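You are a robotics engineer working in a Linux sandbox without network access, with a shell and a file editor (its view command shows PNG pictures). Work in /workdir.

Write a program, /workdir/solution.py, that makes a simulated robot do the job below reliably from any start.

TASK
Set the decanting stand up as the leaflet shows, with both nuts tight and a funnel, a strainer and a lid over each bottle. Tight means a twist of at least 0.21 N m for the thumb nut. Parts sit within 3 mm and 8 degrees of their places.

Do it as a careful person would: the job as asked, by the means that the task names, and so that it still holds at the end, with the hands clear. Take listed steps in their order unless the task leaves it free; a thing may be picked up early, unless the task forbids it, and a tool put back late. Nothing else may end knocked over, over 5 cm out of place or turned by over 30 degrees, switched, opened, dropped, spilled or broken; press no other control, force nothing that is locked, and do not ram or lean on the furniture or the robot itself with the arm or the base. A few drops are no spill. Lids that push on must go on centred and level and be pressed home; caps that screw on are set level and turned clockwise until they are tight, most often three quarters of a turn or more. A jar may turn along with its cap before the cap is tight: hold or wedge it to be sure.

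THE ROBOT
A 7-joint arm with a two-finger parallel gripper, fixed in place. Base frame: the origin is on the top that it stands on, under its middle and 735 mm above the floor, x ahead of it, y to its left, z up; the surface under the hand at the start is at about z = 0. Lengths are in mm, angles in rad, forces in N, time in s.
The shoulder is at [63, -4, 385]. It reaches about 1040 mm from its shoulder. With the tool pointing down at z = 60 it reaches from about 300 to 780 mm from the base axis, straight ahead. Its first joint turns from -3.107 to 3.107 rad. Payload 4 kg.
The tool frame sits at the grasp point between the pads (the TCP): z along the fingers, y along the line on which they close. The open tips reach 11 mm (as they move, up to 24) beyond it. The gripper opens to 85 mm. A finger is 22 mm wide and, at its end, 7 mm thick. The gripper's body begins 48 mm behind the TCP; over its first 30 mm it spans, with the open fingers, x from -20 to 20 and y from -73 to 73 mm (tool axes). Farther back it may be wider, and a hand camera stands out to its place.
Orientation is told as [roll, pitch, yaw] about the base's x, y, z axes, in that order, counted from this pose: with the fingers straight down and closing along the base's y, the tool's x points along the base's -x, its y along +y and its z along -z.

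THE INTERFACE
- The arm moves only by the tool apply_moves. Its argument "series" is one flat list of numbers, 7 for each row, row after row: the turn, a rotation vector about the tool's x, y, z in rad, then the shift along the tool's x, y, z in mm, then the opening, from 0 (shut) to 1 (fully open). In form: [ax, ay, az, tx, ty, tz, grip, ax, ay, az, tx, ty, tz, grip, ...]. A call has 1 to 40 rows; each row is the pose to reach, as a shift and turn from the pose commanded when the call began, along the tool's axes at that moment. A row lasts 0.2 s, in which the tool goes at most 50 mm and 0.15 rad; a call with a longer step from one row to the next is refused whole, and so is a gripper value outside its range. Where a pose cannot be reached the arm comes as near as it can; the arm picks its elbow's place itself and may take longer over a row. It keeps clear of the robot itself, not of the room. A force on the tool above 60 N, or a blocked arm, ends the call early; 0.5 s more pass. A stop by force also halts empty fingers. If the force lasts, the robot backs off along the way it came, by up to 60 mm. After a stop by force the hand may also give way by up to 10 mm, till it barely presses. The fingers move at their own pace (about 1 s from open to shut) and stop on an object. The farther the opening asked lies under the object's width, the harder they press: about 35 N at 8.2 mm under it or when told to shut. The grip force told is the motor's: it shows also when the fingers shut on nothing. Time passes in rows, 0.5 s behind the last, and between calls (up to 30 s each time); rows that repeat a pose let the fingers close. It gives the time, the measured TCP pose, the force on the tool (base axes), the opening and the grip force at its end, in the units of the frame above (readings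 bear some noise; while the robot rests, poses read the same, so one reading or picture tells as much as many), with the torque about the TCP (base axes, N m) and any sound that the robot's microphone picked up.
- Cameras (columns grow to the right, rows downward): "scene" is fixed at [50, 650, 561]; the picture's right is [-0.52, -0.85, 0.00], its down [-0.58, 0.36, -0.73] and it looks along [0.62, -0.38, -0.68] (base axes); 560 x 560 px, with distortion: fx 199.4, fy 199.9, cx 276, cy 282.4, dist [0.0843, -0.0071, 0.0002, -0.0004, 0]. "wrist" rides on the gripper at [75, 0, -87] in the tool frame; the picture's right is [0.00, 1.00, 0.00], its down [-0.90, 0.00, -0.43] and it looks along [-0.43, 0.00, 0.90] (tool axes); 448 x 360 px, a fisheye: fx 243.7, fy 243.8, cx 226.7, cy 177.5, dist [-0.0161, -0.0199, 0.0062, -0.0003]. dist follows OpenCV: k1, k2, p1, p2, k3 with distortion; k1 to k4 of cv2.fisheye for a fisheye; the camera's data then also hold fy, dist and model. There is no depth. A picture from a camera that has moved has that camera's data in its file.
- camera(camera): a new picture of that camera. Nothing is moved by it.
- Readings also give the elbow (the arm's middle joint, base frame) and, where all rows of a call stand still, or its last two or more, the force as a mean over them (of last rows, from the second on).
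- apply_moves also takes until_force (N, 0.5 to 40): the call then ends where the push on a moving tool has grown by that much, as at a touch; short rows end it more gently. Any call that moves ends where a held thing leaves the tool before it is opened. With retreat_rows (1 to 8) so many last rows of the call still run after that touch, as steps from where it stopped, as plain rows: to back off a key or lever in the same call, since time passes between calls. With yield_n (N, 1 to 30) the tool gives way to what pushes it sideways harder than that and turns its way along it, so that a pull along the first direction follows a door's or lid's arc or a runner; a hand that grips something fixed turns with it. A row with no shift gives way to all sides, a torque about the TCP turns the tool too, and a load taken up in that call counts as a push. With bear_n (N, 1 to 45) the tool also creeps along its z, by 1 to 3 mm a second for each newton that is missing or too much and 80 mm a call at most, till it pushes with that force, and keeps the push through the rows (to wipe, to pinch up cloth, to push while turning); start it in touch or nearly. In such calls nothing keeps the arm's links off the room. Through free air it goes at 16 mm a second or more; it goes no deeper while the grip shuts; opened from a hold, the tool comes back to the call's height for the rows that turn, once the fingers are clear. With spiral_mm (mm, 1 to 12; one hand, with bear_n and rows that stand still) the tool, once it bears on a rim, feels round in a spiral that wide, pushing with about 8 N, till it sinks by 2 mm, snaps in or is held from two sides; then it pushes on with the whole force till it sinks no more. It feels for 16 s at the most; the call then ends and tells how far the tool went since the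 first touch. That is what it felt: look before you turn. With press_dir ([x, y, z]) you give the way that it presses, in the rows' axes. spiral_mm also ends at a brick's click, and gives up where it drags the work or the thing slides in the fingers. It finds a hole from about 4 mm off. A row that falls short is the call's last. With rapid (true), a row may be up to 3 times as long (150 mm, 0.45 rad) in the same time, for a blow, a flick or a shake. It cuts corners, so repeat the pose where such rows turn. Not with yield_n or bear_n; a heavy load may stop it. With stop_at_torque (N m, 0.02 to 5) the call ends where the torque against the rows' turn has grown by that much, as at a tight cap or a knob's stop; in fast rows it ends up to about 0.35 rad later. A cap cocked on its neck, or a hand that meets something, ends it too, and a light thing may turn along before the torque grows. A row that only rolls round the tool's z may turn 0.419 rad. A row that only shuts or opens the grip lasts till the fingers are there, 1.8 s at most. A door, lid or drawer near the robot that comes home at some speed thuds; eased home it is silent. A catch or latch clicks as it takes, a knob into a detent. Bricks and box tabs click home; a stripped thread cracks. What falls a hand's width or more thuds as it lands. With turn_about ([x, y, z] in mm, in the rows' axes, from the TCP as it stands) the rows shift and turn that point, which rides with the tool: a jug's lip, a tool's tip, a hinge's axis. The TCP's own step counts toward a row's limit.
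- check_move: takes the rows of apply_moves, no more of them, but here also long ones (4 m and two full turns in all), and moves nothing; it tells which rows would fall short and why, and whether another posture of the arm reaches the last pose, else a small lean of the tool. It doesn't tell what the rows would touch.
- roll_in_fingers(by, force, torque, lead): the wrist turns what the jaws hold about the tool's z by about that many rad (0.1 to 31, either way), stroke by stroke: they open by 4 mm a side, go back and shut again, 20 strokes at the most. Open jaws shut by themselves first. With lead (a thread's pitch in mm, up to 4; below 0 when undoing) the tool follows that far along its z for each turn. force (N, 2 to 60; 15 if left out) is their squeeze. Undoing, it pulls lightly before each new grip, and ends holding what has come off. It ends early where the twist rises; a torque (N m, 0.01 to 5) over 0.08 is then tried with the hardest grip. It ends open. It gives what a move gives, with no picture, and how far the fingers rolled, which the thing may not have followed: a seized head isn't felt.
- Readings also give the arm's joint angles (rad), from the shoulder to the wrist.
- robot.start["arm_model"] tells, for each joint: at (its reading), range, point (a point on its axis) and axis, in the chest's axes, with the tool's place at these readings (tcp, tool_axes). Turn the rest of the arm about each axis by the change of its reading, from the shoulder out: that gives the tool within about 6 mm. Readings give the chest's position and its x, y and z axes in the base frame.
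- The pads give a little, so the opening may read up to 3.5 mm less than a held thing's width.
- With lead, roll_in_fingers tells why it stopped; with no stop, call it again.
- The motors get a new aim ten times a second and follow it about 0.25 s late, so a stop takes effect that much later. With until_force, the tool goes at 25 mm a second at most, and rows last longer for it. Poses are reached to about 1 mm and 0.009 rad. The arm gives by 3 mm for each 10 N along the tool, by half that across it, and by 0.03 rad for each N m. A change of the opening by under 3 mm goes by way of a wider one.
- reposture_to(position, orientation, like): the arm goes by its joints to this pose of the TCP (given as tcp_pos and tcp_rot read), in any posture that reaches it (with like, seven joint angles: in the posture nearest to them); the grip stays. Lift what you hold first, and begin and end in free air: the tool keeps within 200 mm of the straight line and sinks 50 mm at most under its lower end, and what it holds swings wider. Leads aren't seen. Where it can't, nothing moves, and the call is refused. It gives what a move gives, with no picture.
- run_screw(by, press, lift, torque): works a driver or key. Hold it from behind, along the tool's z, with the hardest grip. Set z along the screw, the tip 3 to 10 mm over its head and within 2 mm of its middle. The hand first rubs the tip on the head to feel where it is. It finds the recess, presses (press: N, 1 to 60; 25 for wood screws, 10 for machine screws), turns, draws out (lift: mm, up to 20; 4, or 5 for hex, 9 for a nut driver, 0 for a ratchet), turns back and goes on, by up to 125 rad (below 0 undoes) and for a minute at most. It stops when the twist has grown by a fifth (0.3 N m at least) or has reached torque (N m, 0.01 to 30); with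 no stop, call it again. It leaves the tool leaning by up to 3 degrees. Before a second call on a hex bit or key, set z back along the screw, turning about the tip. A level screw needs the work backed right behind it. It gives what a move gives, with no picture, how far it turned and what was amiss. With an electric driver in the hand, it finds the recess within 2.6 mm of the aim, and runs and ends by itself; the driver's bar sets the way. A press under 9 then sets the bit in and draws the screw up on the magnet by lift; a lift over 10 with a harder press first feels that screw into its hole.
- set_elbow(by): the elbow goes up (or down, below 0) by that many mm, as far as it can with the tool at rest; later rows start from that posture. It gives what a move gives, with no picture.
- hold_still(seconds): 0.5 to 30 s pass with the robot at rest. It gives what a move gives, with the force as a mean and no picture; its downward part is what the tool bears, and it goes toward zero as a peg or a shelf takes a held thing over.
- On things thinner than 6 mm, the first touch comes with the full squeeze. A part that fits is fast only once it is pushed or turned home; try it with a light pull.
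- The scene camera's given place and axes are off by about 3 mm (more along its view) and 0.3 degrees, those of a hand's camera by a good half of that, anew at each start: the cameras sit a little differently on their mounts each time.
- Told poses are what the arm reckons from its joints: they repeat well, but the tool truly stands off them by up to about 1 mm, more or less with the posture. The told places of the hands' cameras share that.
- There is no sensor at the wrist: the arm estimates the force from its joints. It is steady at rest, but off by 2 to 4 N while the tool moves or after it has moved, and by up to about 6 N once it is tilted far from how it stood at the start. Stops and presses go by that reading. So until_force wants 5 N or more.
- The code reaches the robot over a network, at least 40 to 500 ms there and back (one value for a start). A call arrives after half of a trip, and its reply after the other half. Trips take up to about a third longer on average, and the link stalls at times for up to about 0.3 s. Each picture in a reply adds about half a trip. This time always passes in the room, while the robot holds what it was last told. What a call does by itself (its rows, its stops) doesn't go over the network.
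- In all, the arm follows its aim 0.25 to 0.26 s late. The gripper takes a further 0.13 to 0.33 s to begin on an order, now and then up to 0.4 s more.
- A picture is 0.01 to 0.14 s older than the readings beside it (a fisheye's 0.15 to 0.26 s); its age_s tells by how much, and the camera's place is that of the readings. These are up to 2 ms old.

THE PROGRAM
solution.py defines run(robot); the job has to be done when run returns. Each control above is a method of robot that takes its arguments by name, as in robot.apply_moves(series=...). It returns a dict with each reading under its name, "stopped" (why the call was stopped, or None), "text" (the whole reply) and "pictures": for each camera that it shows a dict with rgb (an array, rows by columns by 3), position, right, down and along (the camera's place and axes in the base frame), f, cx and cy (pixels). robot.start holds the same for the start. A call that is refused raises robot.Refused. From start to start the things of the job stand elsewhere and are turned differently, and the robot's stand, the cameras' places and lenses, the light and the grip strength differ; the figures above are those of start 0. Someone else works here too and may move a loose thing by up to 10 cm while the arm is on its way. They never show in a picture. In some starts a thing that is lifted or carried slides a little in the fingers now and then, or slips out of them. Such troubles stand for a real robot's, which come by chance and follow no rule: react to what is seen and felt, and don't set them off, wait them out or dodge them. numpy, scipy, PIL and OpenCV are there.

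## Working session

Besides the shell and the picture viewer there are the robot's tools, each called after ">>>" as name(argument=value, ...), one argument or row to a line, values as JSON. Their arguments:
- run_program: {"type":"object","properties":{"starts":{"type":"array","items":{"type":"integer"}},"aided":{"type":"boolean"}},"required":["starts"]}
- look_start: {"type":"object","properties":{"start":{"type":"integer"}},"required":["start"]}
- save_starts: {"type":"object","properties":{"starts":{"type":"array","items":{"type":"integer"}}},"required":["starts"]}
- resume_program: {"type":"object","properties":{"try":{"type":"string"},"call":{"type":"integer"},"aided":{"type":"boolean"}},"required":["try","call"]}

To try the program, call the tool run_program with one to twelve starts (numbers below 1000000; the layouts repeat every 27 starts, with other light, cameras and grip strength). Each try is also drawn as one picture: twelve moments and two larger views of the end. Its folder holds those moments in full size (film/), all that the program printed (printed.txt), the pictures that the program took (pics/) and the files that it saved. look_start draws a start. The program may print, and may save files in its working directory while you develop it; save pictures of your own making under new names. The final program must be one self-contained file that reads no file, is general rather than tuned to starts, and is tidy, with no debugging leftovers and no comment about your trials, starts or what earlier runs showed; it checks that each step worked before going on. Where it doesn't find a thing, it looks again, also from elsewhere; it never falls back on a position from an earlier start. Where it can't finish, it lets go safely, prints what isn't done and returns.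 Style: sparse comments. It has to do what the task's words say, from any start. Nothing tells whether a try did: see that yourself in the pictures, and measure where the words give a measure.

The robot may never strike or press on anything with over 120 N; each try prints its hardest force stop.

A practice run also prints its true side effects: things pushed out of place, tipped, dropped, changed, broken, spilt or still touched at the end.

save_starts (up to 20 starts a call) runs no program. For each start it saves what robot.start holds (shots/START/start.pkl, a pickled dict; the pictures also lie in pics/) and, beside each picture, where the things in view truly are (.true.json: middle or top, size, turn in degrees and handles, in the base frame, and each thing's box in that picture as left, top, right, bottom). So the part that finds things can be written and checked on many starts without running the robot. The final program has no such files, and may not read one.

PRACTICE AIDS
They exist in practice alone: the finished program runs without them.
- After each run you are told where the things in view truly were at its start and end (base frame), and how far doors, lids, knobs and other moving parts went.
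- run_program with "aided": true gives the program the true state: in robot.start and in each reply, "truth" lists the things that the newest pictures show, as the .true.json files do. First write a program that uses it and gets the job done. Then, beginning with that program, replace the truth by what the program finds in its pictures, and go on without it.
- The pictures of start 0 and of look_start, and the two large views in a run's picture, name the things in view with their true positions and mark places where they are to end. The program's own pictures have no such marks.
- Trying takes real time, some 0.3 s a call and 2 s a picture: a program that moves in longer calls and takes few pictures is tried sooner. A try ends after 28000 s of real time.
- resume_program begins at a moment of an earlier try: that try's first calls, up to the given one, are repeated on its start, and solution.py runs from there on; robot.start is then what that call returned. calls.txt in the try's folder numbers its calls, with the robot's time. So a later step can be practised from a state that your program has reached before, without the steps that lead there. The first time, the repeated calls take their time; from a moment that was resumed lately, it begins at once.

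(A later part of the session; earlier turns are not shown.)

>>> run_program(
  starts=[203,230,258,286,314,342,370,398,426,454,482],
  aided=false,
)

```text
start 203: the program ran to its end; ended at 1311 s after 495 calls; force stops 0; side effects: none; picture: runs/042_start203/film.png
truly, at the start (base frame, mm): steel stand base middle [392.0, 296.0, 70.0], turned -3.0 degrees; bottle nest middle [180.0, 202.0, 16.0], turned 0.0 degrees; funnel bar middle [135.0, 285.0, 21.0], turned 0.0 degrees; spacer sleeve middle [210.0, 362.0, 59.0], turned 0.0 degrees; open frosted bottle middle [405.0, 142.0, 40.0], turned -101.0 degrees; cup funnel middle [570.0, 104.0, 31.0], turned 139.0 degrees; strainer cup middle [437.0, 201.0, 15.0], turned -112.0 degrees; dust lid middle [787.0, 420.0, 15.0], turned -19.0 degrees; spacer sleeve middle [150.0, 362.0, 59.0], turned 0.0 degrees; open frosted bottle middle [591.0, 369.0, 48.0], turned -160.0 degrees; cup funnel middle [740.0, 46.0, 31.0], turned -39.0 degrees; strainer cup middle [665.0, 468.0, 15.0], turned 122.0 degrees; dust lid middle [650.0, 102.0, 11.0], turned 141.0 degrees; thumb nut middle [74.0, 488.0, 7.0], turned -111.0 degrees; thumb nut middle [15.0, 397.0, 12.0], turned 66.0 degrees; second decanting stand parts board middle [688.0, 290.0, 25.0], turned 1.0 degrees
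truly, at the end (base frame, mm): steel stand base middle [392.0, 296.0, 70.0], turned -2.0 degrees; bottle nest middle [393.0, 297.0, 18.0], turned 178.0 degrees; funnel bar middle [393.0, 296.0, 120.0], turned -2.0 degrees; spacer sleeve middle [310.0, 300.0, 65.0], turned -59.0 degrees; open frosted bottle middle [362.0, 298.0, 54.0], turned -94.0 degrees; cup funnel middle [361.0, 298.0, 115.0], turned 164.0 degrees; strainer cup middle [361.0, 297.0, 141.0], turned -34.0 degrees; dust lid middle [423.0, 296.0, 160.0], turned -5.0 degrees; spacer sleeve middle [474.0, 292.0, 65.0], turned -3.0 degrees; open frosted bottle middle [424.0, 295.0, 54.0], turned -161.0 degrees; cup funnel middle [424.0, 296.0, 115.0], turned -12.0 degrees; strainer cup middle [423.0, 296.0, 141.0], turned 40.0 degrees; dust lid middle [361.0, 297.0, 160.0], turned 158.0 degrees; thumb nut middle [310.0, 300.0, 131.0], turned 115.0 degrees; thumb nut middle [474.0, 293.0, 131.0], turned -141.0 degrees; decanting stand leaflet middle [374.0, 529.0, 133.0], turned 1.0 degrees
The stand is set up.

start 230: the program ran to its end; ended at 1271 s after 492 calls; force stops 0; side effects: none; picture: runs/042_start230/film.png
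truly, at the start (base frame, mm): steel stand base middle [392.0, 296.0, 70.0], turned -3.0 degrees; bottle nest middle [180.0, 202.0, 16.0], turned 0.0 degrees; funnel bar middle [135.0, 285.0, 21.0], turned 0.0 degrees; spacer sleeve middle [210.0, 362.0, 59.0], turned 0.0 degrees; open frosted bottle middle [405.0, 142.0, 40.0], turned -101.0 degrees; cup funnel middle [570.0, 104.0, 31.0], turned 138.0 degrees; strainer cup middle [437.0, 201.0, 15.0], turned -112.0 degrees; dust lid middle [787.0, 420.0, 15.0], turned -20.0 degrees; spacer sleeve middle [150.0, 362.0, 59.0], turned 0.0 degrees; open frosted bottle middle [591.0, 368.0, 48.0], turned -160.0 degrees; cup funnel middle [740.0, 46.0, 31.0], turned -39.0 degrees; strainer cup middle [665.0, 468.0, 15.0], turned 122.0 degrees; dust lid middle [650.0, 102.0, 11.0], turned 141.0 degrees; thumb nut middle [74.0, 488.0, 7.0], turned -111.0 degrees; thumb nut middle [15.0, 397.0, 12.0], turned 66.0 degrees; second decanting stand parts board middle [688.0, 290.0, 25.0], turned 1.0 degrees
truly, at the end (base frame, mm): steel stand base middle [392.0, 296.0, 70.0], turned -3.0 degrees; bottle nest middle [393.0, 296.0, 18.0], turned -3.0 degrees; funnel bar middle [392.0, 296.0, 120.0], turned -2.0 degrees; spacer sleeve middle [311.0, 299.0, 65.0], turned -62.0 degrees; open frosted bottle middle [362.0, 297.0, 54.0], turned -93.0 degrees; cup funnel middle [361.0, 298.0, 115.0], turned 156.0 degrees; strainer cup middle [361.0, 298.0, 141.0], turned -44.0 degrees; dust lid middle [424.0, 295.0, 160.0], turned -4.0 degrees; spacer sleeve middle [474.0, 293.0, 65.0], turned -2.0 degrees; open frosted bottle middle [423.0, 294.0, 54.0], turned -171.0 degrees; cup funnel middle [424.0, 295.0, 115.0], turned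 -12.0 degrees; strainer cup middle [423.0, 295.0, 141.0], turned 50.0 degrees; dust lid middle [361.0, 298.0, 160.0], turned 158.0 degrees; thumb nut middle [310.0, 300.0, 131.0], turned 139.0 degrees; thumb nut middle [474.0, 292.0, 131.0], turned -150.0 degrees; decanting stand leaflet middle [374.0, 529.0, 133.0], turned 1.0 degrees
The stand is set up.

start 258: the program ran to its end; ended at 1389 s after 582 calls; force stops 0; side effects: none; picture: runs/042_start258/film.png
truly, at the start (base frame, mm): steel stand base middle [400.0, 154.0, 70.0], turned -87.0 degrees; bottle nest middle [290.0, 160.0, 8.0], turned 114.0 degrees; funnel bar middle [135.0, 335.0, 21.0], turned 0.0 degrees; spacer sleeve middle [210.0, 412.0, 59.0], turned 0.0 degrees; open frosted bottle middle [811.0, 410.0, 14.0], turned -92.0 degrees; cup funnel middle [575.0, 110.0, 31.0], turned -13.0 degrees; strainer cup middle [497.0, 122.0, 15.0], turned 141.0 degrees; dust lid middle [312.0, 297.0, 11.0], turned -74.0 degrees; spacer sleeve middle [150.0, 412.0, 59.0], turned 0.0 degrees; open frosted bottle middle [538.0, 382.0, 48.0], turned -130.0 degrees; cup funnel middle [743.0, 172.0, 31.0], turned 32.0 degrees; strainer cup middle [764.0, 307.0, 23.0], turned 25.0 degrees; dust lid middle [440.0, 300.0, 11.0], turned -59.0 degrees; thumb nut middle [123.0, 529.0, 7.0], turned -74.0 degrees; thumb nut middle [-30.0, 337.0, 7.0], turned 108.0 degrees; decanting stand leaflet middle [398.0, 581.0, 133.0], turned 1.0 degrees
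truly, at the end (base frame, mm): steel stand base middle [401.0, 154.0, 70.0], turned -87.0 degrees; bottle nest middle [401.0, 154.0, 18.0], turned 93.0 degrees; funnel bar middle [401.0, 154.0, 120.0], turned -87.0 degrees; cup funnel middle [402.0, 124.0, 115.0], turned 40.0 degrees; strainer cup middle [402.0, 124.0, 141.0], turned -178.0 degrees; dust lid middle [398.0, 185.0, 160.0], turned -92.0 degrees; spacer sleeve middle [397.0, 235.0, 65.0], turned -99.0 degrees; cup funnel middle [399.0, 185.0, 115.0], turned 83.0 degrees; dust lid middle [402.0, 123.0, 160.0], turned -27.0 degrees; thumb nut middle [397.0, 236.0, 131.0], turned -120.0 degrees; thumb nut middle [404.0, 72.0, 131.0], turned 106.0 degrees; first decanting stand parts board middle [135.0, 330.0, 12.0], turned 0.0 degrees; decanting stand leaflet middle [398.0, 581.0, 133.0], turned 1.0 degrees
Setback: the nut slipped out of the fingers
Setback: the nut is not where it was
The stand is set up.

start 286: the program ran to its end; ended at 1192 s after 453 calls; force stops 0; side effects: none; picture: runs/042_start286/film.png
truly, at the start (base frame, mm): steel stand base middle [452.0, 247.0, 70.0], turned -77.0 degrees; bottle nest middle [220.0, 252.0, 16.0], turned 5.0 degrees; funnel bar middle [168.0, 331.0, 21.0], turned 5.0 degrees; spacer sleeve middle [235.0, 414.0, 59.0], turned 5.0 degrees; open frosted bottle middle [633.0, 359.0, 48.0], turned -131.0 degrees; cup funnel middle [788.0, 82.0, 31.0], turned -75.0 degrees; strainer cup middle [735.0, 240.0, 23.0], turned 36.0 degrees; dust lid middle [825.0, 422.0, 16.0], turned 27.0 degrees; spacer sleeve middle [175.0, 409.0, 59.0], turned 5.0 degrees; open frosted bottle middle [835.0, 298.0, 40.0], turned 83.0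 degrees; cup funnel middle [739.0, 513.0, 31.0], turned -144.0 degrees; strainer cup middle [660.0, 220.0, 23.0], turned 80.0 degrees; dust lid middle [603.0, 138.0, 11.0], turned -143.0 degrees; thumb nut middle [151.0, 543.0, 7.0], turned 49.0 degrees; thumb nut middle [362.0, 396.0, 7.0], turned 66.0 degrees
truly, at the end (base frame, mm): steel stand base middle [452.0, 247.0, 70.0], turned -76.0 degrees; bottle nest middle [452.0, 247.0, 18.0], turned -76.0 degrees; funnel bar middle [452.0, 247.0, 120.0], turned -76.0 degrees; cup funnel middle [460.0, 217.0, 115.0], turned -12.0 degrees; strainer cup middle [445.0, 278.0, 141.0], turned -11.0 degrees; dust lid middle [444.0, 278.0, 160.0], turned -11.0 degrees; spacer sleeve middle [434.0, 327.0, 65.0], turned -84.0 degrees; cup funnel middle [445.0, 278.0, 115.0], turned 109.0 degrees; strainer cup middle [459.0, 217.0, 141.0], turned 114.0 degrees; dust lid middle [459.0, 217.0, 160.0], turned -99.0 degrees; thumb nut middle [433.0, 327.0, 131.0], turned -66.0 degrees; thumb nut middle [472.0, 168.0, 131.0], turned 21.0 degrees; second decanting stand parts board middle [695.0, 330.0, 25.0], turned 0.0 degrees; decanting stand leaflet middle [448.0, 579.0, 133.0], turned 1.0 degrees; first decanting stand parts board middle [168.0, 326.0, 12.0], turned 5.0 degrees
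The stand is set up.

start 314: the program ran to its end; ended at 1319 s after 573 calls; force stops 0; side effects: none; picture: runs/042_start314/film.png
truly, at the start (base frame, mm): steel stand base middle [431.0, 221.0, 70.0], turned -130.0 degrees; bottle nest middle [108.0, 450.0, 15.0], turned 55.0 degrees; funnel bar middle [185.0, 335.0, 21.0], turned 0.0 degrees; spacer sleeve middle [260.0, 412.0, 59.0], turned 0.0 degrees; open frosted bottle middle [450.0, 387.0, 40.0], turned -166.0 degrees; cup funnel middle [823.0, 437.0, 31.0], turned 178.0 degrees; strainer cup middle [668.0, 267.0, 23.0], turned 74.0 degrees; dust lid middle [659.0, 45.0, 11.0], turned 146.0 degrees; spacer sleeve middle [200.0, 412.0, 59.0], turned 0.0 degrees; open frosted bottle middle [539.0, 332.0, 14.0], turned 45.0 degrees; cup funnel middle [783.0, 208.0, 31.0], turned -111.0 degrees; strainer cup middle [805.0, 335.0, 23.0], turned 101.0 degrees; dust lid middle [588.0, 219.0, 19.0], turned 53.0 degrees; thumb nut middle [28.0, 285.0, 7.0], turned -6.0 degrees; thumb nut middle [314.0, 429.0, 8.0], turned -165.0 degrees
truly, at the end (base frame, mm): steel stand base middle [431.0, 221.0, 70.0], turned -130.0 degrees; bottle nest middle [430.0, 220.0, 18.0], turned 50.0 degrees; funnel bar middle [431.0, 221.0, 120.0], turned -130.0 degrees; spacer sleeve middle [378.0, 158.0, 65.0], turned -29.0 degrees; open frosted bottle middle [410.0, 196.0, 54.0], turned -9.0 degrees; cup funnel middle [451.0, 245.0, 115.0], turned -162.0 degrees; strainer cup middle [411.0, 198.0, 141.0], turned 94.0 degrees; dust lid middle [451.0, 245.0, 160.0], turned 165.0 degrees; spacer sleeve middle [484.0, 284.0, 65.0], turned -60.0 degrees; open frosted bottle middle [450.0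, 244.0, 54.0], turned -57.0 degrees; cup funnel middle [411.0, 198.0, 115.0], turned -62.0 degrees; dust lid middle [411.0, 198.0, 160.0], turned 73.0 degrees; thumb nut middle [484.0, 283.0, 131.0], turned -69.0 degrees; thumb nut middle [378.0, 158.0, 131.0], turned -139.0 degrees; first decanting stand parts board middle [185.0, 330.0, 12.0], turned 0.0 degrees; decanting stand leaflet middle [495.0, 575.0, 133.0], turned -2.0 degrees
Setback: the bottle slipped out of the fingers
Setback: the sleeve slipped out of the fingers
Setback: the nut slipped out of the fingers
Setback: the lid slipped out of the fingers
The stand is set up.

start 342: the program ran to its end; ended at 1250 s after 517 calls; force stops 0; side effects: none; picture: runs/042_start342/film.png
truly, at the start (base frame, mm): steel stand base middle [337.0, 328.0, 70.0], turned 2.0 degrees; bottle nest middle [159.0, 144.0, 8.0], turned 77.0 degrees; funnel bar middle [64.0, 342.0, 21.0], turned 2.0 degrees; spacer sleeve middle [137.0, 421.0, 59.0], turned 2.0 degrees; open frosted bottle middle [777.0, 348.0, 40.0], turned -168.0 degrees; cup funnel middle [565.0, 254.0, 39.0], turned 104.0 degrees; strainer cup middle [470.0, 170.0, 15.0], turned 44.0 degrees; dust lid middle [355.0, 224.0, 11.0], turned 163.0 degrees; spacer sleeve middle [77.0, 419.0, 59.0], turned 2.0 degrees; open frosted bottle middle [476.0, 384.0, 48.0], turned 111.0 degrees; cup funnel middle [701.0, 233.0, 39.0], turned 74.0 degrees; strainer cup middle [626.0, 123.0, 15.0], turned 18.0 degrees; dust lid middle [793.0, 225.0, 11.0], turned -177.0 degrees; thumb nut middle [11.0, 393.0, 15.0], turned -112.0 degrees; thumb nut middle [80.0, 509.0, 7.0], turned -39.0 degrees
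truly, at the end (base frame, mm): steel stand base middle [337.0, 328.0, 70.0], turned 2.0 degrees; bottle nest middle [336.0, 328.0, 18.0], turned -178.0 degrees; funnel bar middle [336.0, 328.0, 120.0], turned 2.0 degrees; spacer sleeve middle [254.0, 325.0, 65.0], turned -66.0 degrees; open frosted bottle middle [367.0, 329.0, 54.0], turned 176.0 degrees; cup funnel middle [305.0, 327.0, 115.0], turned 106.0 degrees; strainer cup middle [305.0, 327.0, 141.0], turned 56.0 degrees; dust lid middle [304.0, 327.0, 160.0], turned -125.0 degrees; spacer sleeve middle [418.0, 331.0, 65.0], turned 1.0 degrees; open frosted bottle middle [305.0, 327.0, 54.0], turned 103.0 degrees; cup funnel middle [368.0, 329.0, 115.0], turned 86.0 degrees; strainer cup middle [367.0, 329.0, 141.0], turned 50.0 degrees; dust lid middle [367.0, 329.0, 160.0], turned -145.0 degrees; thumb nut middle [255.0, 324.0, 131.0], turned 123.0 degrees; thumb nut middle [419.0, 331.0, 131.0], turned -141.0 degrees; decanting stand leaflet middle [355.0, 577.0, 133.0], turned 1.0 degrees
Setback: the nest slipped out of the fingers
Setback: the nest slipped out of the fingers
Setback: the nest is not seated
The stand is set up.

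start 370: the program ran to its end; ended at 1537 s after 556 calls; force stops 0; side effects: none; picture: runs/042_start370/film.png
truly, at the start (base frame, mm): steel stand base middle [373.0, 334.0, 70.0], turned 2.0 degrees; bottle nest middle [434.0, 202.0, 8.0], turned 13.0 degrees; funnel bar middle [110.0, 286.0, 21.0], turned 3.0 degrees; spacer sleeve middle [181.0, 366.0, 59.0], turned 3.0 degrees; open frosted bottle middle [535.0, 132.0, 40.0], turned 146.0 degrees; cup funnel middle [303.0, 428.0, 31.0], turned 145.0 degrees; strainer cup middle [644.0, 220.0, 23.0], turned -154.0 degrees; dust lid middle [683.0, 376.0, 20.0], turned 90.0 degrees; spacer sleeve middle [121.0, 363.0, 59.0], turned 3.0 degrees; open frosted bottle middle [628.0, 390.0, 22.0], turned 171.0 degrees; cup funnel middle [708.0, 540.0, 31.0], turned 171.0 degrees; strainer cup middle [774.0, 351.0, 20.0], turned -73.0 degrees; dust lid middle [835.0, 250.0, 11.0], turned 18.0 degrees; thumb nut middle [101.0, 563.0, 7.0], turned 143.0 degrees; thumb nut middle [275.0, 226.0, 7.0], turned -102.0 degrees
truly, at the end (base frame, mm): steel stand base middle [373.0, 334.0, 70.0], turned 2.0 degrees; bottle nest middle [374.0, 334.0, 18.0], turned 2.0 degrees; funnel bar middle [373.0, 333.0, 120.0], turned 2.0 degrees; spacer sleeve middle [291.0, 331.0, 65.0], turned -104.0 degrees; open frosted bottle middle [343.0, 332.0, 54.0], turned 158.0 degrees; cup funnel middle [342.0, 333.0, 115.0], turned 117.0 degrees; strainer cup middle [343.0, 333.0, 141.0], turned -140.0 degrees; dust lid middle [343.0, 333.0, 160.0], turned 102.0 degrees; spacer sleeve middle [455.0, 337.0, 65.0], turned 5.0 degrees; open frosted bottle middle [405.0, 335.0, 54.0], turned -43.0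 degrees; cup funnel middle [404.0, 335.0, 115.0], turned 126.0 degrees; strainer cup middle [405.0, 335.0, 141.0], turned -36.0 degrees; dust lid middle [405.0, 335.0, 160.0], turned 70.0 degrees; thumb nut middle [455.0, 337.0, 131.0], turned 109.0 degrees; thumb nut middle [291.0, 330.0, 131.0], turned -150.0 degrees; decanting stand leaflet middle [388.0, 583.0, 133.0], turned 0.0 degrees
Setback: the sleeve slipped out of the fingers
The stand is set up.

start 398: the program ran to its end; ended at 1211 s after 467 calls; force stops 0; side effects: none; picture: runs/042_start398/film.png
truly, at the start (base frame, mm): steel stand base middle [391.0, 258.0, 70.0], turned 89.0 degrees; bottle nest middle [180.0, 252.0, 16.0], turned 0.0 degrees; funnel bar middle [135.0, 335.0, 21.0], turned 0.0 degrees; spacer sleeve middle [210.0, 412.0, 59.0], turned 0.0 degrees; open frosted bottle middle [485.0, 318.0, 40.0], turned -165.0 degrees; cup funnel middle [299.0, 249.0, 31.0], turned 101.0 degrees; strainer cup middle [867.0, 329.0, 15.0], turned -119.0 degrees; dust lid middle [332.0, 414.0, 11.0], turned 159.0 degrees; spacer sleeve middle [150.0, 412.0, 59.0], turned 0.0 degrees; open frosted bottle middle [647.0, 434.0, 48.0], turned -6.0 degrees; cup funnel middle [487.0, 182.0, 31.0], turned -6.0 degrees; strainer cup middle [690.0, 194.0, 19.0], turned 55.0 degrees; dust lid middle [450.0, 414.0, 11.0], turned 59.0 degrees; thumb nut middle [93.0, 495.0, 7.0], turned 126.0 degrees; thumb nut middle [-41.0, 390.0, 7.0], turned -68.0 degrees; second decanting stand parts board middle [660.0, 327.0, 25.0], turned -3.0 degrees
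truly, at the end (base frame, mm): steel stand base middle [390.0, 258.0, 70.0], turned 89.0 degrees; bottle nest middle [390.0, 258.0, 18.0], turned -91.0 degrees; funnel bar middle [390.0, 259.0, 120.0], turned -92.0 degrees; open frosted bottle middle [390.0, 227.0, 54.0], turned -146.0 degrees; cup funnel middle [389.0, 228.0, 115.0], turned 130.0 degrees; strainer cup middle [391.0, 289.0, 141.0], turned -90.0 degrees; dust lid middle [391.0, 289.0, 160.0], turned 88.0 degrees; spacer sleeve middle [392.0, 340.0, 65.0], turned -81.0 degrees; open frosted bottle middle [391.0, 289.0, 54.0], turned 54.0 degrees; cup funnel middle [391.0, 290.0, 115.0], turned 32.0 degrees; strainer cup middle [389.0, 227.0, 141.0], turned 123.0 degrees; dust lid middle [389.0, 227.0, 160.0], turned 97.0 degrees; thumb nut middle [388.0, 176.0, 131.0], turned 22.0 degrees; thumb nut middle [392.0, 340.0, 131.0], turned 131.0 degrees; decanting stand leaflet middle [378.0, 565.0, 133.0], turned 0.0 degrees; second decanting stand parts board middle [660.0, 327.0, 25.0], turned -3.0 degrees
The stand is set up.

start 426: the program ran to its end; ended at 1406 s after 536 calls; force stops 0; side effects: none; picture: runs/042_start426/film.png
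truly, at the start (base frame, mm): steel stand base middle [332.0, 249.0, 70.0], turned 83.0 degrees; bottle nest middle [217.0, 213.0, 8.0], turned 102.0 degrees; funnel bar middle [35.0, 335.0, 21.0], turned 0.0 degrees; spacer sleeve middle [110.0, 412.0, 59.0], turned 0.0 degrees; open frosted bottle middle [476.0, 260.0, 48.0], turned 81.0 degrees; cup funnel middle [488.0, 160.0, 31.0], turned -8.0 degrees; strainer cup middle [556.0, 215.0, 21.0], turned -128.0 degrees; dust lid middle [215.0, 314.0, 11.0], turned -176.0 degrees; spacer sleeve middle [50.0, 412.0, 59.0], turned 0.0 degrees; open frosted bottle middle [690.0, 179.0, 40.0], turned -52.0 degrees; cup funnel middle [646.0, 413.0, 39.0], turned 127.0 degrees; strainer cup middle [566.0, 365.0, 23.0], turned -171.0 degrees; dust lid middle [549.0, 466.0, 15.0], turned 98.0 degrees; thumb nut middle [-45.0, 507.0, 7.0], turned -151.0 degrees; thumb nut middle [-134.0, 348.0, 7.0], turned -2.0 degrees; second decanting stand parts board middle [534.0, 338.0, 25.0], turned 0.0 degrees
truly, at the end (base frame, mm): steel stand base middle [332.0, 249.0, 70.0], turned 82.0 degrees; bottle nest middle [332.0, 250.0, 18.0], turned 82.0 degrees; funnel bar middle [331.0, 250.0, 120.0], turned -98.0 degrees; spacer sleeve middle [321.0, 168.0, 65.0], turned -6.0 degrees; open frosted bottle middle [336.0, 281.0, 54.0], turned 94.0 degrees; cup funnel middle [328.0, 219.0, 115.0], turned 35.0 degrees; dust lid middle [327.0, 219.0, 160.0], turned 130.0 degrees; spacer sleeve middle [342.0, 331.0, 65.0], turned -92.0 degrees; open frosted bottle middle [328.0, 219.0, 54.0], turned -10.0 degrees; cup funnel middle [336.0, 281.0, 115.0], turned 139.0 degrees; dust lid middle [336.0, 280.0, 160.0], turned 74.0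 degrees; thumb nut middle [342.0, 330.0, 131.0], turned 62.0 degrees; thumb nut middle [321.0, 168.0, 131.0], turned -17.0 degrees; second decanting stand parts board middle [534.0, 338.0, 25.0], turned 0.0 degrees; decanting stand leaflet middle [275.0, 577.0, 133.0], turned 2.0 degrees
Setback: the lid slipped out of the fingers
Setback: the lid slipped out of the fingers
The stand is set up.

start 454: the program ran to its end; ended at 1395 s after 498 calls; force stops 0; side effects: none; picture: runs/042_start454/film.png
truly, at the start (base frame, mm): steel stand base middle [336.0, 313.0, 70.0], turned 52.0 degrees; bottle nest middle [130.0, 252.0, 16.0], turned 0.0 degrees; funnel bar middle [85.0, 335.0, 21.0], turned 0.0 degrees; spacer sleeve middle [160.0, 412.0, 59.0], turned 0.0 degrees; open frosted bottle middle [502.0, 391.0, 48.0], turned 32.0 degrees; cup funnel middle [650.0, 106.0, 31.0], turned -179.0 degrees; strainer cup middle [587.0, 432.0, 23.0], turned -29.0 degrees; dust lid middle [768.0, 222.0, 11.0], turned 124.0 degrees; spacer sleeve middle [100.0, 412.0, 59.0], turned 0.0 degrees; open frosted bottle middle [615.0, 251.0, 48.0], turned -84.0 degrees; cup funnel middle [486.0, 103.0, 31.0], turned -153.0 degrees; strainer cup middle [724.0, 461.0, 15.0], turned 7.0 degrees; dust lid middle [326.0, 130.0, 11.0], turned 80.0 degrees; thumb nut middle [-106.0, 393.0, 7.0], turned 33.0 degrees; thumb nut middle [-21.0, 436.0, 15.0], turned -107.0 degrees; decanting stand leaflet middle [317.0, 583.0, 133.0], turned -1.0 degrees
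truly, at the end (base frame, mm): steel stand base middle [336.0, 313.0, 70.0], turned 52.0 degrees; bottle nest middle [336.0, 313.0, 18.0], turned -128.0 degrees; funnel bar middle [335.0, 313.0, 120.0], turned -127.0 degrees; cup funnel middle [354.0, 338.0, 115.0], turned -147.0 degrees; strainer cup middle [317.0, 288.0, 141.0], turned -17.0 degrees; dust lid middle [354.0, 337.0, 160.0], turned 156.0 degrees; spacer sleeve middle [386.0, 377.0, 65.0], turned -24.0 degrees; cup funnel middle [317.0, 288.0, 115.0], turned -111.0 degrees; strainer cup middle [354.0, 337.0, 141.0], turned 74.0 degrees; dust lid middle [317.0, 288.0, 160.0], turned 102.0 degrees; thumb nut middle [386.0, 378.0, 131.0], turned -75.0 degrees; thumb nut middle [286.0, 248.0, 131.0], turned -180.0 degrees; decanting stand leaflet middle [317.0, 583.0, 133.0], turned -1.0 degrees; first decanting stand parts board middle [85.0, 330.0, 12.0], turned 0.0 degrees; second decanting stand parts board middle [595.0, 330.0, 25.0], turned 0.0 degrees
Setback: the nest slipped out of the fingers
Setback: the strainer slipped out of the fingers
The stand is set up.

start 482: the program ran to its end; ended at 1265 s after 502 calls; force stops 0; side effects: none; picture: runs/042_start482/film.png
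truly, at the start (base frame, mm): steel stand base middle [340.0, 280.0, 70.0], turned 0.0 degrees; bottle nest middle [325.0, 65.0, 8.0], turned 148.0 degrees; funnel bar middle [85.0, 285.0, 21.0], turned 0.0 degrees; spacer sleeve middle [160.0, 362.0, 59.0], turned 0.0 degrees; open frosted bottle middle [779.0, 232.0, 40.0], turned -177.0 degrees; cup funnel middle [510.0, 328.0, 39.0], turned 145.0 degrees; strainer cup middle [726.0, 196.0, 20.0], turned -5.0 degrees; dust lid middle [501.0, 121.0, 11.0], turned -30.0 degrees; spacer sleeve middle [100.0, 362.0, 59.0], turned 0.0 degrees; open frosted bottle middle [582.0, 335.0, 48.0], turned 43.0 degrees; cup funnel middle [361.0, 371.0, 31.0], turned 131.0 degrees; strainer cup middle [369.0, 182.0, 15.0], turned 79.0 degrees; dust lid middle [686.0, 79.0, 11.0], turned -88.0 degrees; thumb nut middle [55.0, 495.0, 7.0], turned 67.0 degrees; thumb nut middle [162.0, 230.0, 15.0], turned 22.0 degrees; second decanting stand parts board middle [595.0, 280.0, 25.0], turned 0.0 degrees
truly, at the end (base frame, mm): steel stand base middle [340.0, 280.0, 70.0], turned 0.0 degrees; bottle nest middle [340.0, 280.0, 18.0], turned 180.0 degrees; funnel bar middle [340.0, 280.0, 120.0], turned -1.0 degrees; spacer sleeve middle [258.0, 281.0, 65.0], turned -59.0 degrees; open frosted bottle middle [372.0, 280.0, 54.0], turned 143.0 degrees; cup funnel middle [308.0, 280.0, 115.0], turned 135.0 degrees; dust lid middle [308.0, 280.0, 160.0], turned -25.0 degrees; spacer sleeve middle [422.0, 279.0, 65.0], turned 13.0 degrees; open frosted bottle middle [309.0, 280.0, 54.0], turned 14.0 degrees; cup funnel middle [371.0, 280.0, 115.0], turned 101.0 degrees; strainer cup middle [308.0, 280.0, 141.0], turned 158.0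 degrees; dust lid middle [371.0, 280.0, 160.0], turned -39.0 degrees; thumb nut middle [422.0, 280.0, 131.0], turned 17.0 degrees; thumb nut middle [258.0, 280.0, 131.0], turned -58.0 degrees; decanting stand leaflet middle [389.0, 527.0, 133.0], turned 3.0 degrees; first decanting stand parts board middle [85.0, 280.0, 12.0], turned 0.0 degrees
Setback: the strainer slipped out of the fingers
The stand is set up.
```

```bash
cd /workdir && cmp solution.py tmp/final_042.py && echo same && wc -l solution.py && ls runs | grep '^042' && ls runs/042_start314 && tail -n 20 runs/042_start314/printed.txt && ls runs/042_start314/film
```

```text
same
1961 solution.py
042_start203
042_start230
042_start258
042_start286
042_start314
042_start342
042_start370
042_start398
042_start426
042_start454
042_start482
calls.txt
film
film.png
pics
printed.txt
solution.py
Setback: the bottle slipped out of the fingers
Setback: the sleeve slipped out of the fingers
Setback: the nut slipped out of the fingers
Setback: the lid slipped out of the fingers
The stand is set up.
00_0s.png
01_39s.png
02_103s.png
03_146s.png
04_191s.png
05_274s.png
06_343s.png
07_471s.png
08_706s.png
09_1012s.png
10_1186s.png
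11_1319s.png
```

```bash
cd /workdir && grep -n "#" solution.py | head -80; grep -n -i -E "truth|open\(|imwrite|pickle|np\.save|np\.load" solution.py | head
```

```text
16:# ---------------------------------------------------------------- poses
88:# ---------------------------------------------------------------- shapes
285:        self.sure = .42 if shape.round or shape is BASE else .55  # share of its outline that proves it is there
317:# ---------------------------------------------------------------- pictures
513:# ---------------------------------------------------------------- finding things
751:# ---------------------------------------------------------------- what is where
958:# ---------------------------------------------------------------- room for the arm
1091:# ---------------------------------------------------------------- the arm
1229:# ---------------------------------------------------------------- grips and places
1234:# For round parts: bands (lower end, upper end, width, cost) with holds (height on the axis, depth behind the tips).
1248:# The tilt at which a part lies halfway to upright, and others from which it sinks to that when it is let go.
1462:# ---------------------------------------------------------------- the job
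1470:    # Looking
1580:    # Taking and setting down
1751:    # Fitting
```

View /workdir/runs/042_start314/film.png

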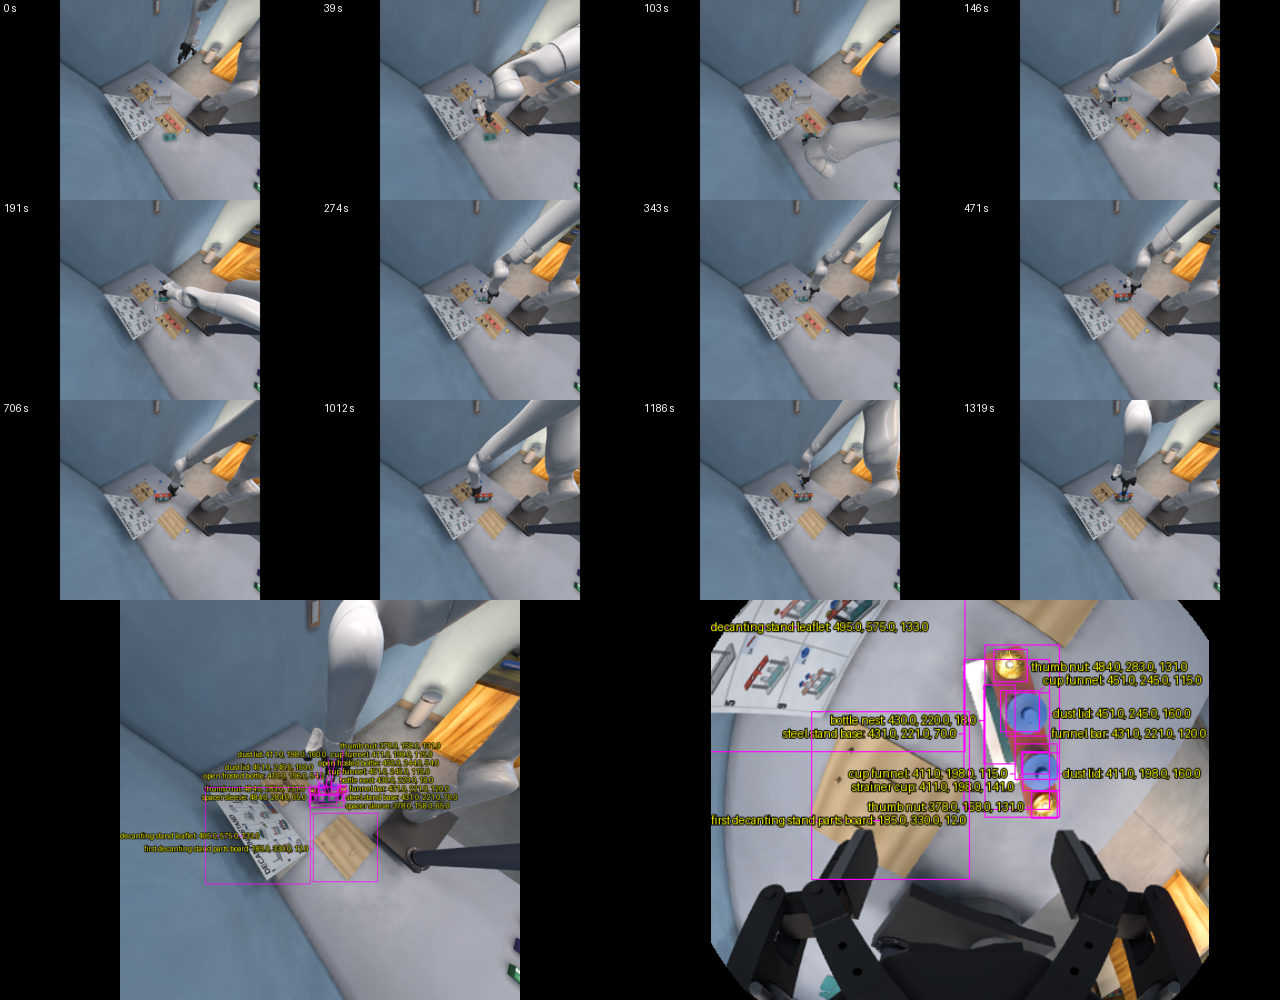

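View /workdir/runs/042_start454/film.png

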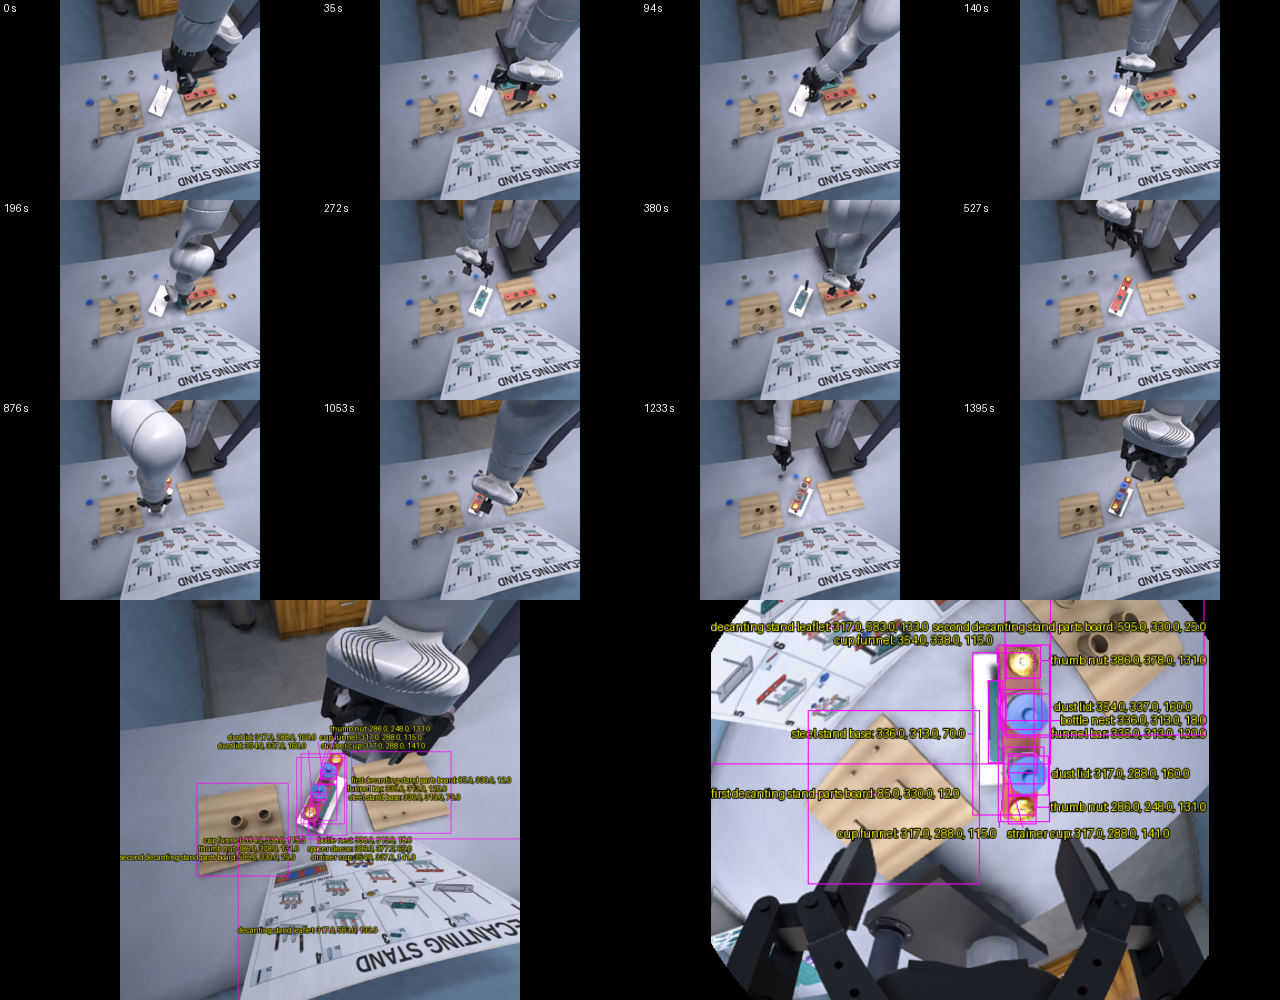

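```bash
cd /workdir && grep -n -i -E "roll_in|torque" runs/042_start314/calls.txt | cut -c1-260 | head -20; echo; grep -n -B3 -A45 "def tighten" solution.py | head -120
```

```text
293:293 541.1 s roll_in_fingers
295:295 601.4 s roll_in_fingers
297:297 662.2 s roll_in_fingers
299:299 679.6 s roll_in_fingers
301:301 692.6 s roll_in_fingers
302:302 706.0 s roll_in_fingers
358:358 836.1 s roll_in_fingers
360:360 896.9 s roll_in_fingers
362:362 957.3 s roll_in_fingers
364:364 985.0 s roll_in_fingers
366:366 998.4 s roll_in_fingers
367:367 1012.4 s roll_in_fingers

1865-            raise Setback(f'the nut could not be turned ({stopped})')
1866-        return arm.reply['fingers rolled'], 'rose to the torque' in stopped
1867-
1868:    def tighten(self, nut):
1869-        """Runs the nut down till the twist rises at once, and ends with a short stroke at the hardest grip."""
1870-        arm, scene = self.arm, self.scene
1871-        poses = pose(nut.T[:3, 3]) @ spins(NUT) @ hold(9 * Z, 0, 30, 6)
1872-        target = poses[Heights(scene, [nut]).cost(poses, [40]).argmin()]
1873-        arm.travel(target @ pose(-APPROACH * Z), Heights(scene))
1874-        arm.open_to(44)
1875-        view = arm.look()
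1876-        if not self.follow_stand([view]):
1877-            raise Setback('the stand has been moved')
1878-        fit([([nut], play(1, .1, .002))], [view], scene.things, (3, 2))
1879-        target[:2, 3] = nut.centre[:2]
1880-        arm.go(target @ pose(-20 * Z))
1881-        if arm.go(target, 4, until_force=8) and arm.go(target, 1.5, until_force=8) and arm.off(target) > 3:
1882-            raise Setback('the fingers did not get round the nut')
1883-        start = nut.T[2, 3]
1884-        for _ in range(8):
1885-            rolled, firm = self.twist(by=12, force=15, torque=.3, lead=PITCH)
1886-            if rolled < 1:
1887-                break
1888-            nut.home[2, 3] = nut.T[2, 3] = max(nut.T[2, 3] - rolled / TAU * PITCH, TIGHT_NUT)
1889-            arm.go(pose(target[:3, 3] + Z * (nut.T[2, 3] - start), tipped(-arm.tool[:3, 2]).T @ arm.tool[:3, :3]))
1890-        firm |= self.twist(by=.35, force=60, torque=.5)[1]
1891-        arm.go(arm.tool @ pose(-APPROACH * Z), 14)
1892-        arm.open_to(85)
1893-        if not firm:
1894-            raise Setback('the nut did not come tight')
1895-        nut.home[2, 3] = nut.T[2, 3] = TIGHT_NUT
1896-        if not self.seated(nut):
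1897-            raise Setback('the nut is not down on the bar')
1898-        self.tight.append(nut)
1899-
1900-    def recover(self):
1901-        """Empties the hand and lifts it clear."""
1902-        arm, scene = self.arm, self.scene
1903-        if arm.load and arm.opening > 6:
1904-            try:
1905-                self.set_aside(spare_places(arm.load, Thing(arm.load.shape, arm.tool @ arm.load.T).tilt, scene))
1906-            except (Setback, arm.robot.Refused):
1907-                pass
1908-        if arm.load:
1909-            scene.lose(arm.load, arm.tool[:3, 3])
1910-            arm.load = None
1911-        if arm.opening > 6:
1912-            arm.open_to(max(arm.asked, arm.opening + 4))
1913-        arm.go(arm.tool @ pose(-30 * Z), 14)
```

```bash
cd /workdir && for d in runs/042_start*; do echo "== $d"; cat $d/printed.txt; cmp $d/solution.py solution.py; done; sed -n 1,15p solution.py; tail -n 70 solution.py
```

```text
== runs/042_start203
The stand is set up.
== runs/042_start230
The stand is set up.
== runs/042_start258
Setback: the nut slipped out of the fingers
Setback: the nut is not where it was
The stand is set up.
== runs/042_start286
The stand is set up.
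== runs/042_start314
Setback: the bottle slipped out of the fingers
Setback: the sleeve slipped out of the fingers
Setback: the nut slipped out of the fingers
Setback: the lid slipped out of the fingers
The stand is set up.
== runs/042_start342
Setback: the nest slipped out of the fingers
Setback: the nest slipped out of the fingers
Setback: the nest is not seated
The stand is set up.
== runs/042_start370
Setback: the sleeve slipped out of the fingers
The stand is set up.
== runs/042_start398
The stand is set up.
== runs/042_start426
Setback: the lid slipped out of the fingers
Setback: the lid slipped out of the fingers
The stand is set up.
== runs/042_start454
Setback: the nest slipped out of the fingers
Setback: the strainer slipped out of the fingers
The stand is set up.
== runs/042_start482
Setback: the strainer slipped out of the fingers
The stand is set up.
"""Sets up the decanting stand: finds the parts with the hand camera and fits them in the leaflet's order."""
import collections
import copy
import functools
import itertools

import cv2
import numpy as np
from scipy.spatial.transform import Rotation

cv2.setNumThreads(1)
X, Y, Z = np.eye(3)
TAU = 2 * np.pi


        arm.open_to(85)
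        if not firm:
            raise Setback('the nut did not come tight')
        nut.home[2, 3] = nut.T[2, 3] = TIGHT_NUT
        if not self.seated(nut):
            raise Setback('the nut is not down on the bar')
        self.tight.append(nut)

    def recover(self):
        """Empties the hand and lifts it clear."""
        arm, scene = self.arm, self.scene
        if arm.load and arm.opening > 6:
            try:
                self.set_aside(spare_places(arm.load, Thing(arm.load.shape, arm.tool @ arm.load.T).tilt, scene))
            except (Setback, arm.robot.Refused):
                pass
        if arm.load:
            scene.lose(arm.load, arm.tool[:3, 3])
            arm.load = None
        if arm.opening > 6:
            arm.open_to(max(arm.asked, arm.opening + 4))
        arm.go(arm.tool @ pose(-30 * Z), 14)
        arm.open_to(85)

    def attempt(self, step, *arguments):
        for _ in range(8):
            try:
                return step(*arguments)
            except (Setback, self.arm.robot.Refused) as setback:
                reason = str(setback)
                print('Setback:', reason)
                self.recover()
        raise Setback(reason)

    def remaining(self):
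        steps = list(STEPS)
        for thing in self.scene.stand()[1:]:
            steps.remove(thing.shape)
        return steps

    def advance(self):
        """Does the next step."""
        self.retrace()
        slack = [nut for nut in self.scene.all(NUT) if nut.home is not None and nut not in self.tight]
        if slack:
            self.tighten(slack[0])
        elif self.remaining():
            self.install(self.remaining()[0])

    def final_check(self):
        """Looks at the uppermost parts once more; a lid that is out of place is to be fitted again."""
        for lid in self.scene.all(LID):
            if not self.seated(lid):
                lid.home = None


def run(robot):
    job = Job(robot)
    try:
        job.attempt(job.survey)
        for _ in range(2 * len(STEPS)):
            if job.remaining():
                job.attempt(job.advance)
                if not job.remaining():
                    job.attempt(job.final_check)
    except (Setback, robot.Refused) as setback:
        print(f'Stopped, as {setback}.')
    job.arm.go(pose(Z * 40) @ job.arm.tool)
    left = [f'fit a {shape.name}' for shape in job.remaining()] + ['tighten a nut'] * (2 - len(job.tight))
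    print(f'Not done: {", ".join(left)}.' if left else 'The stand is set up.')
```

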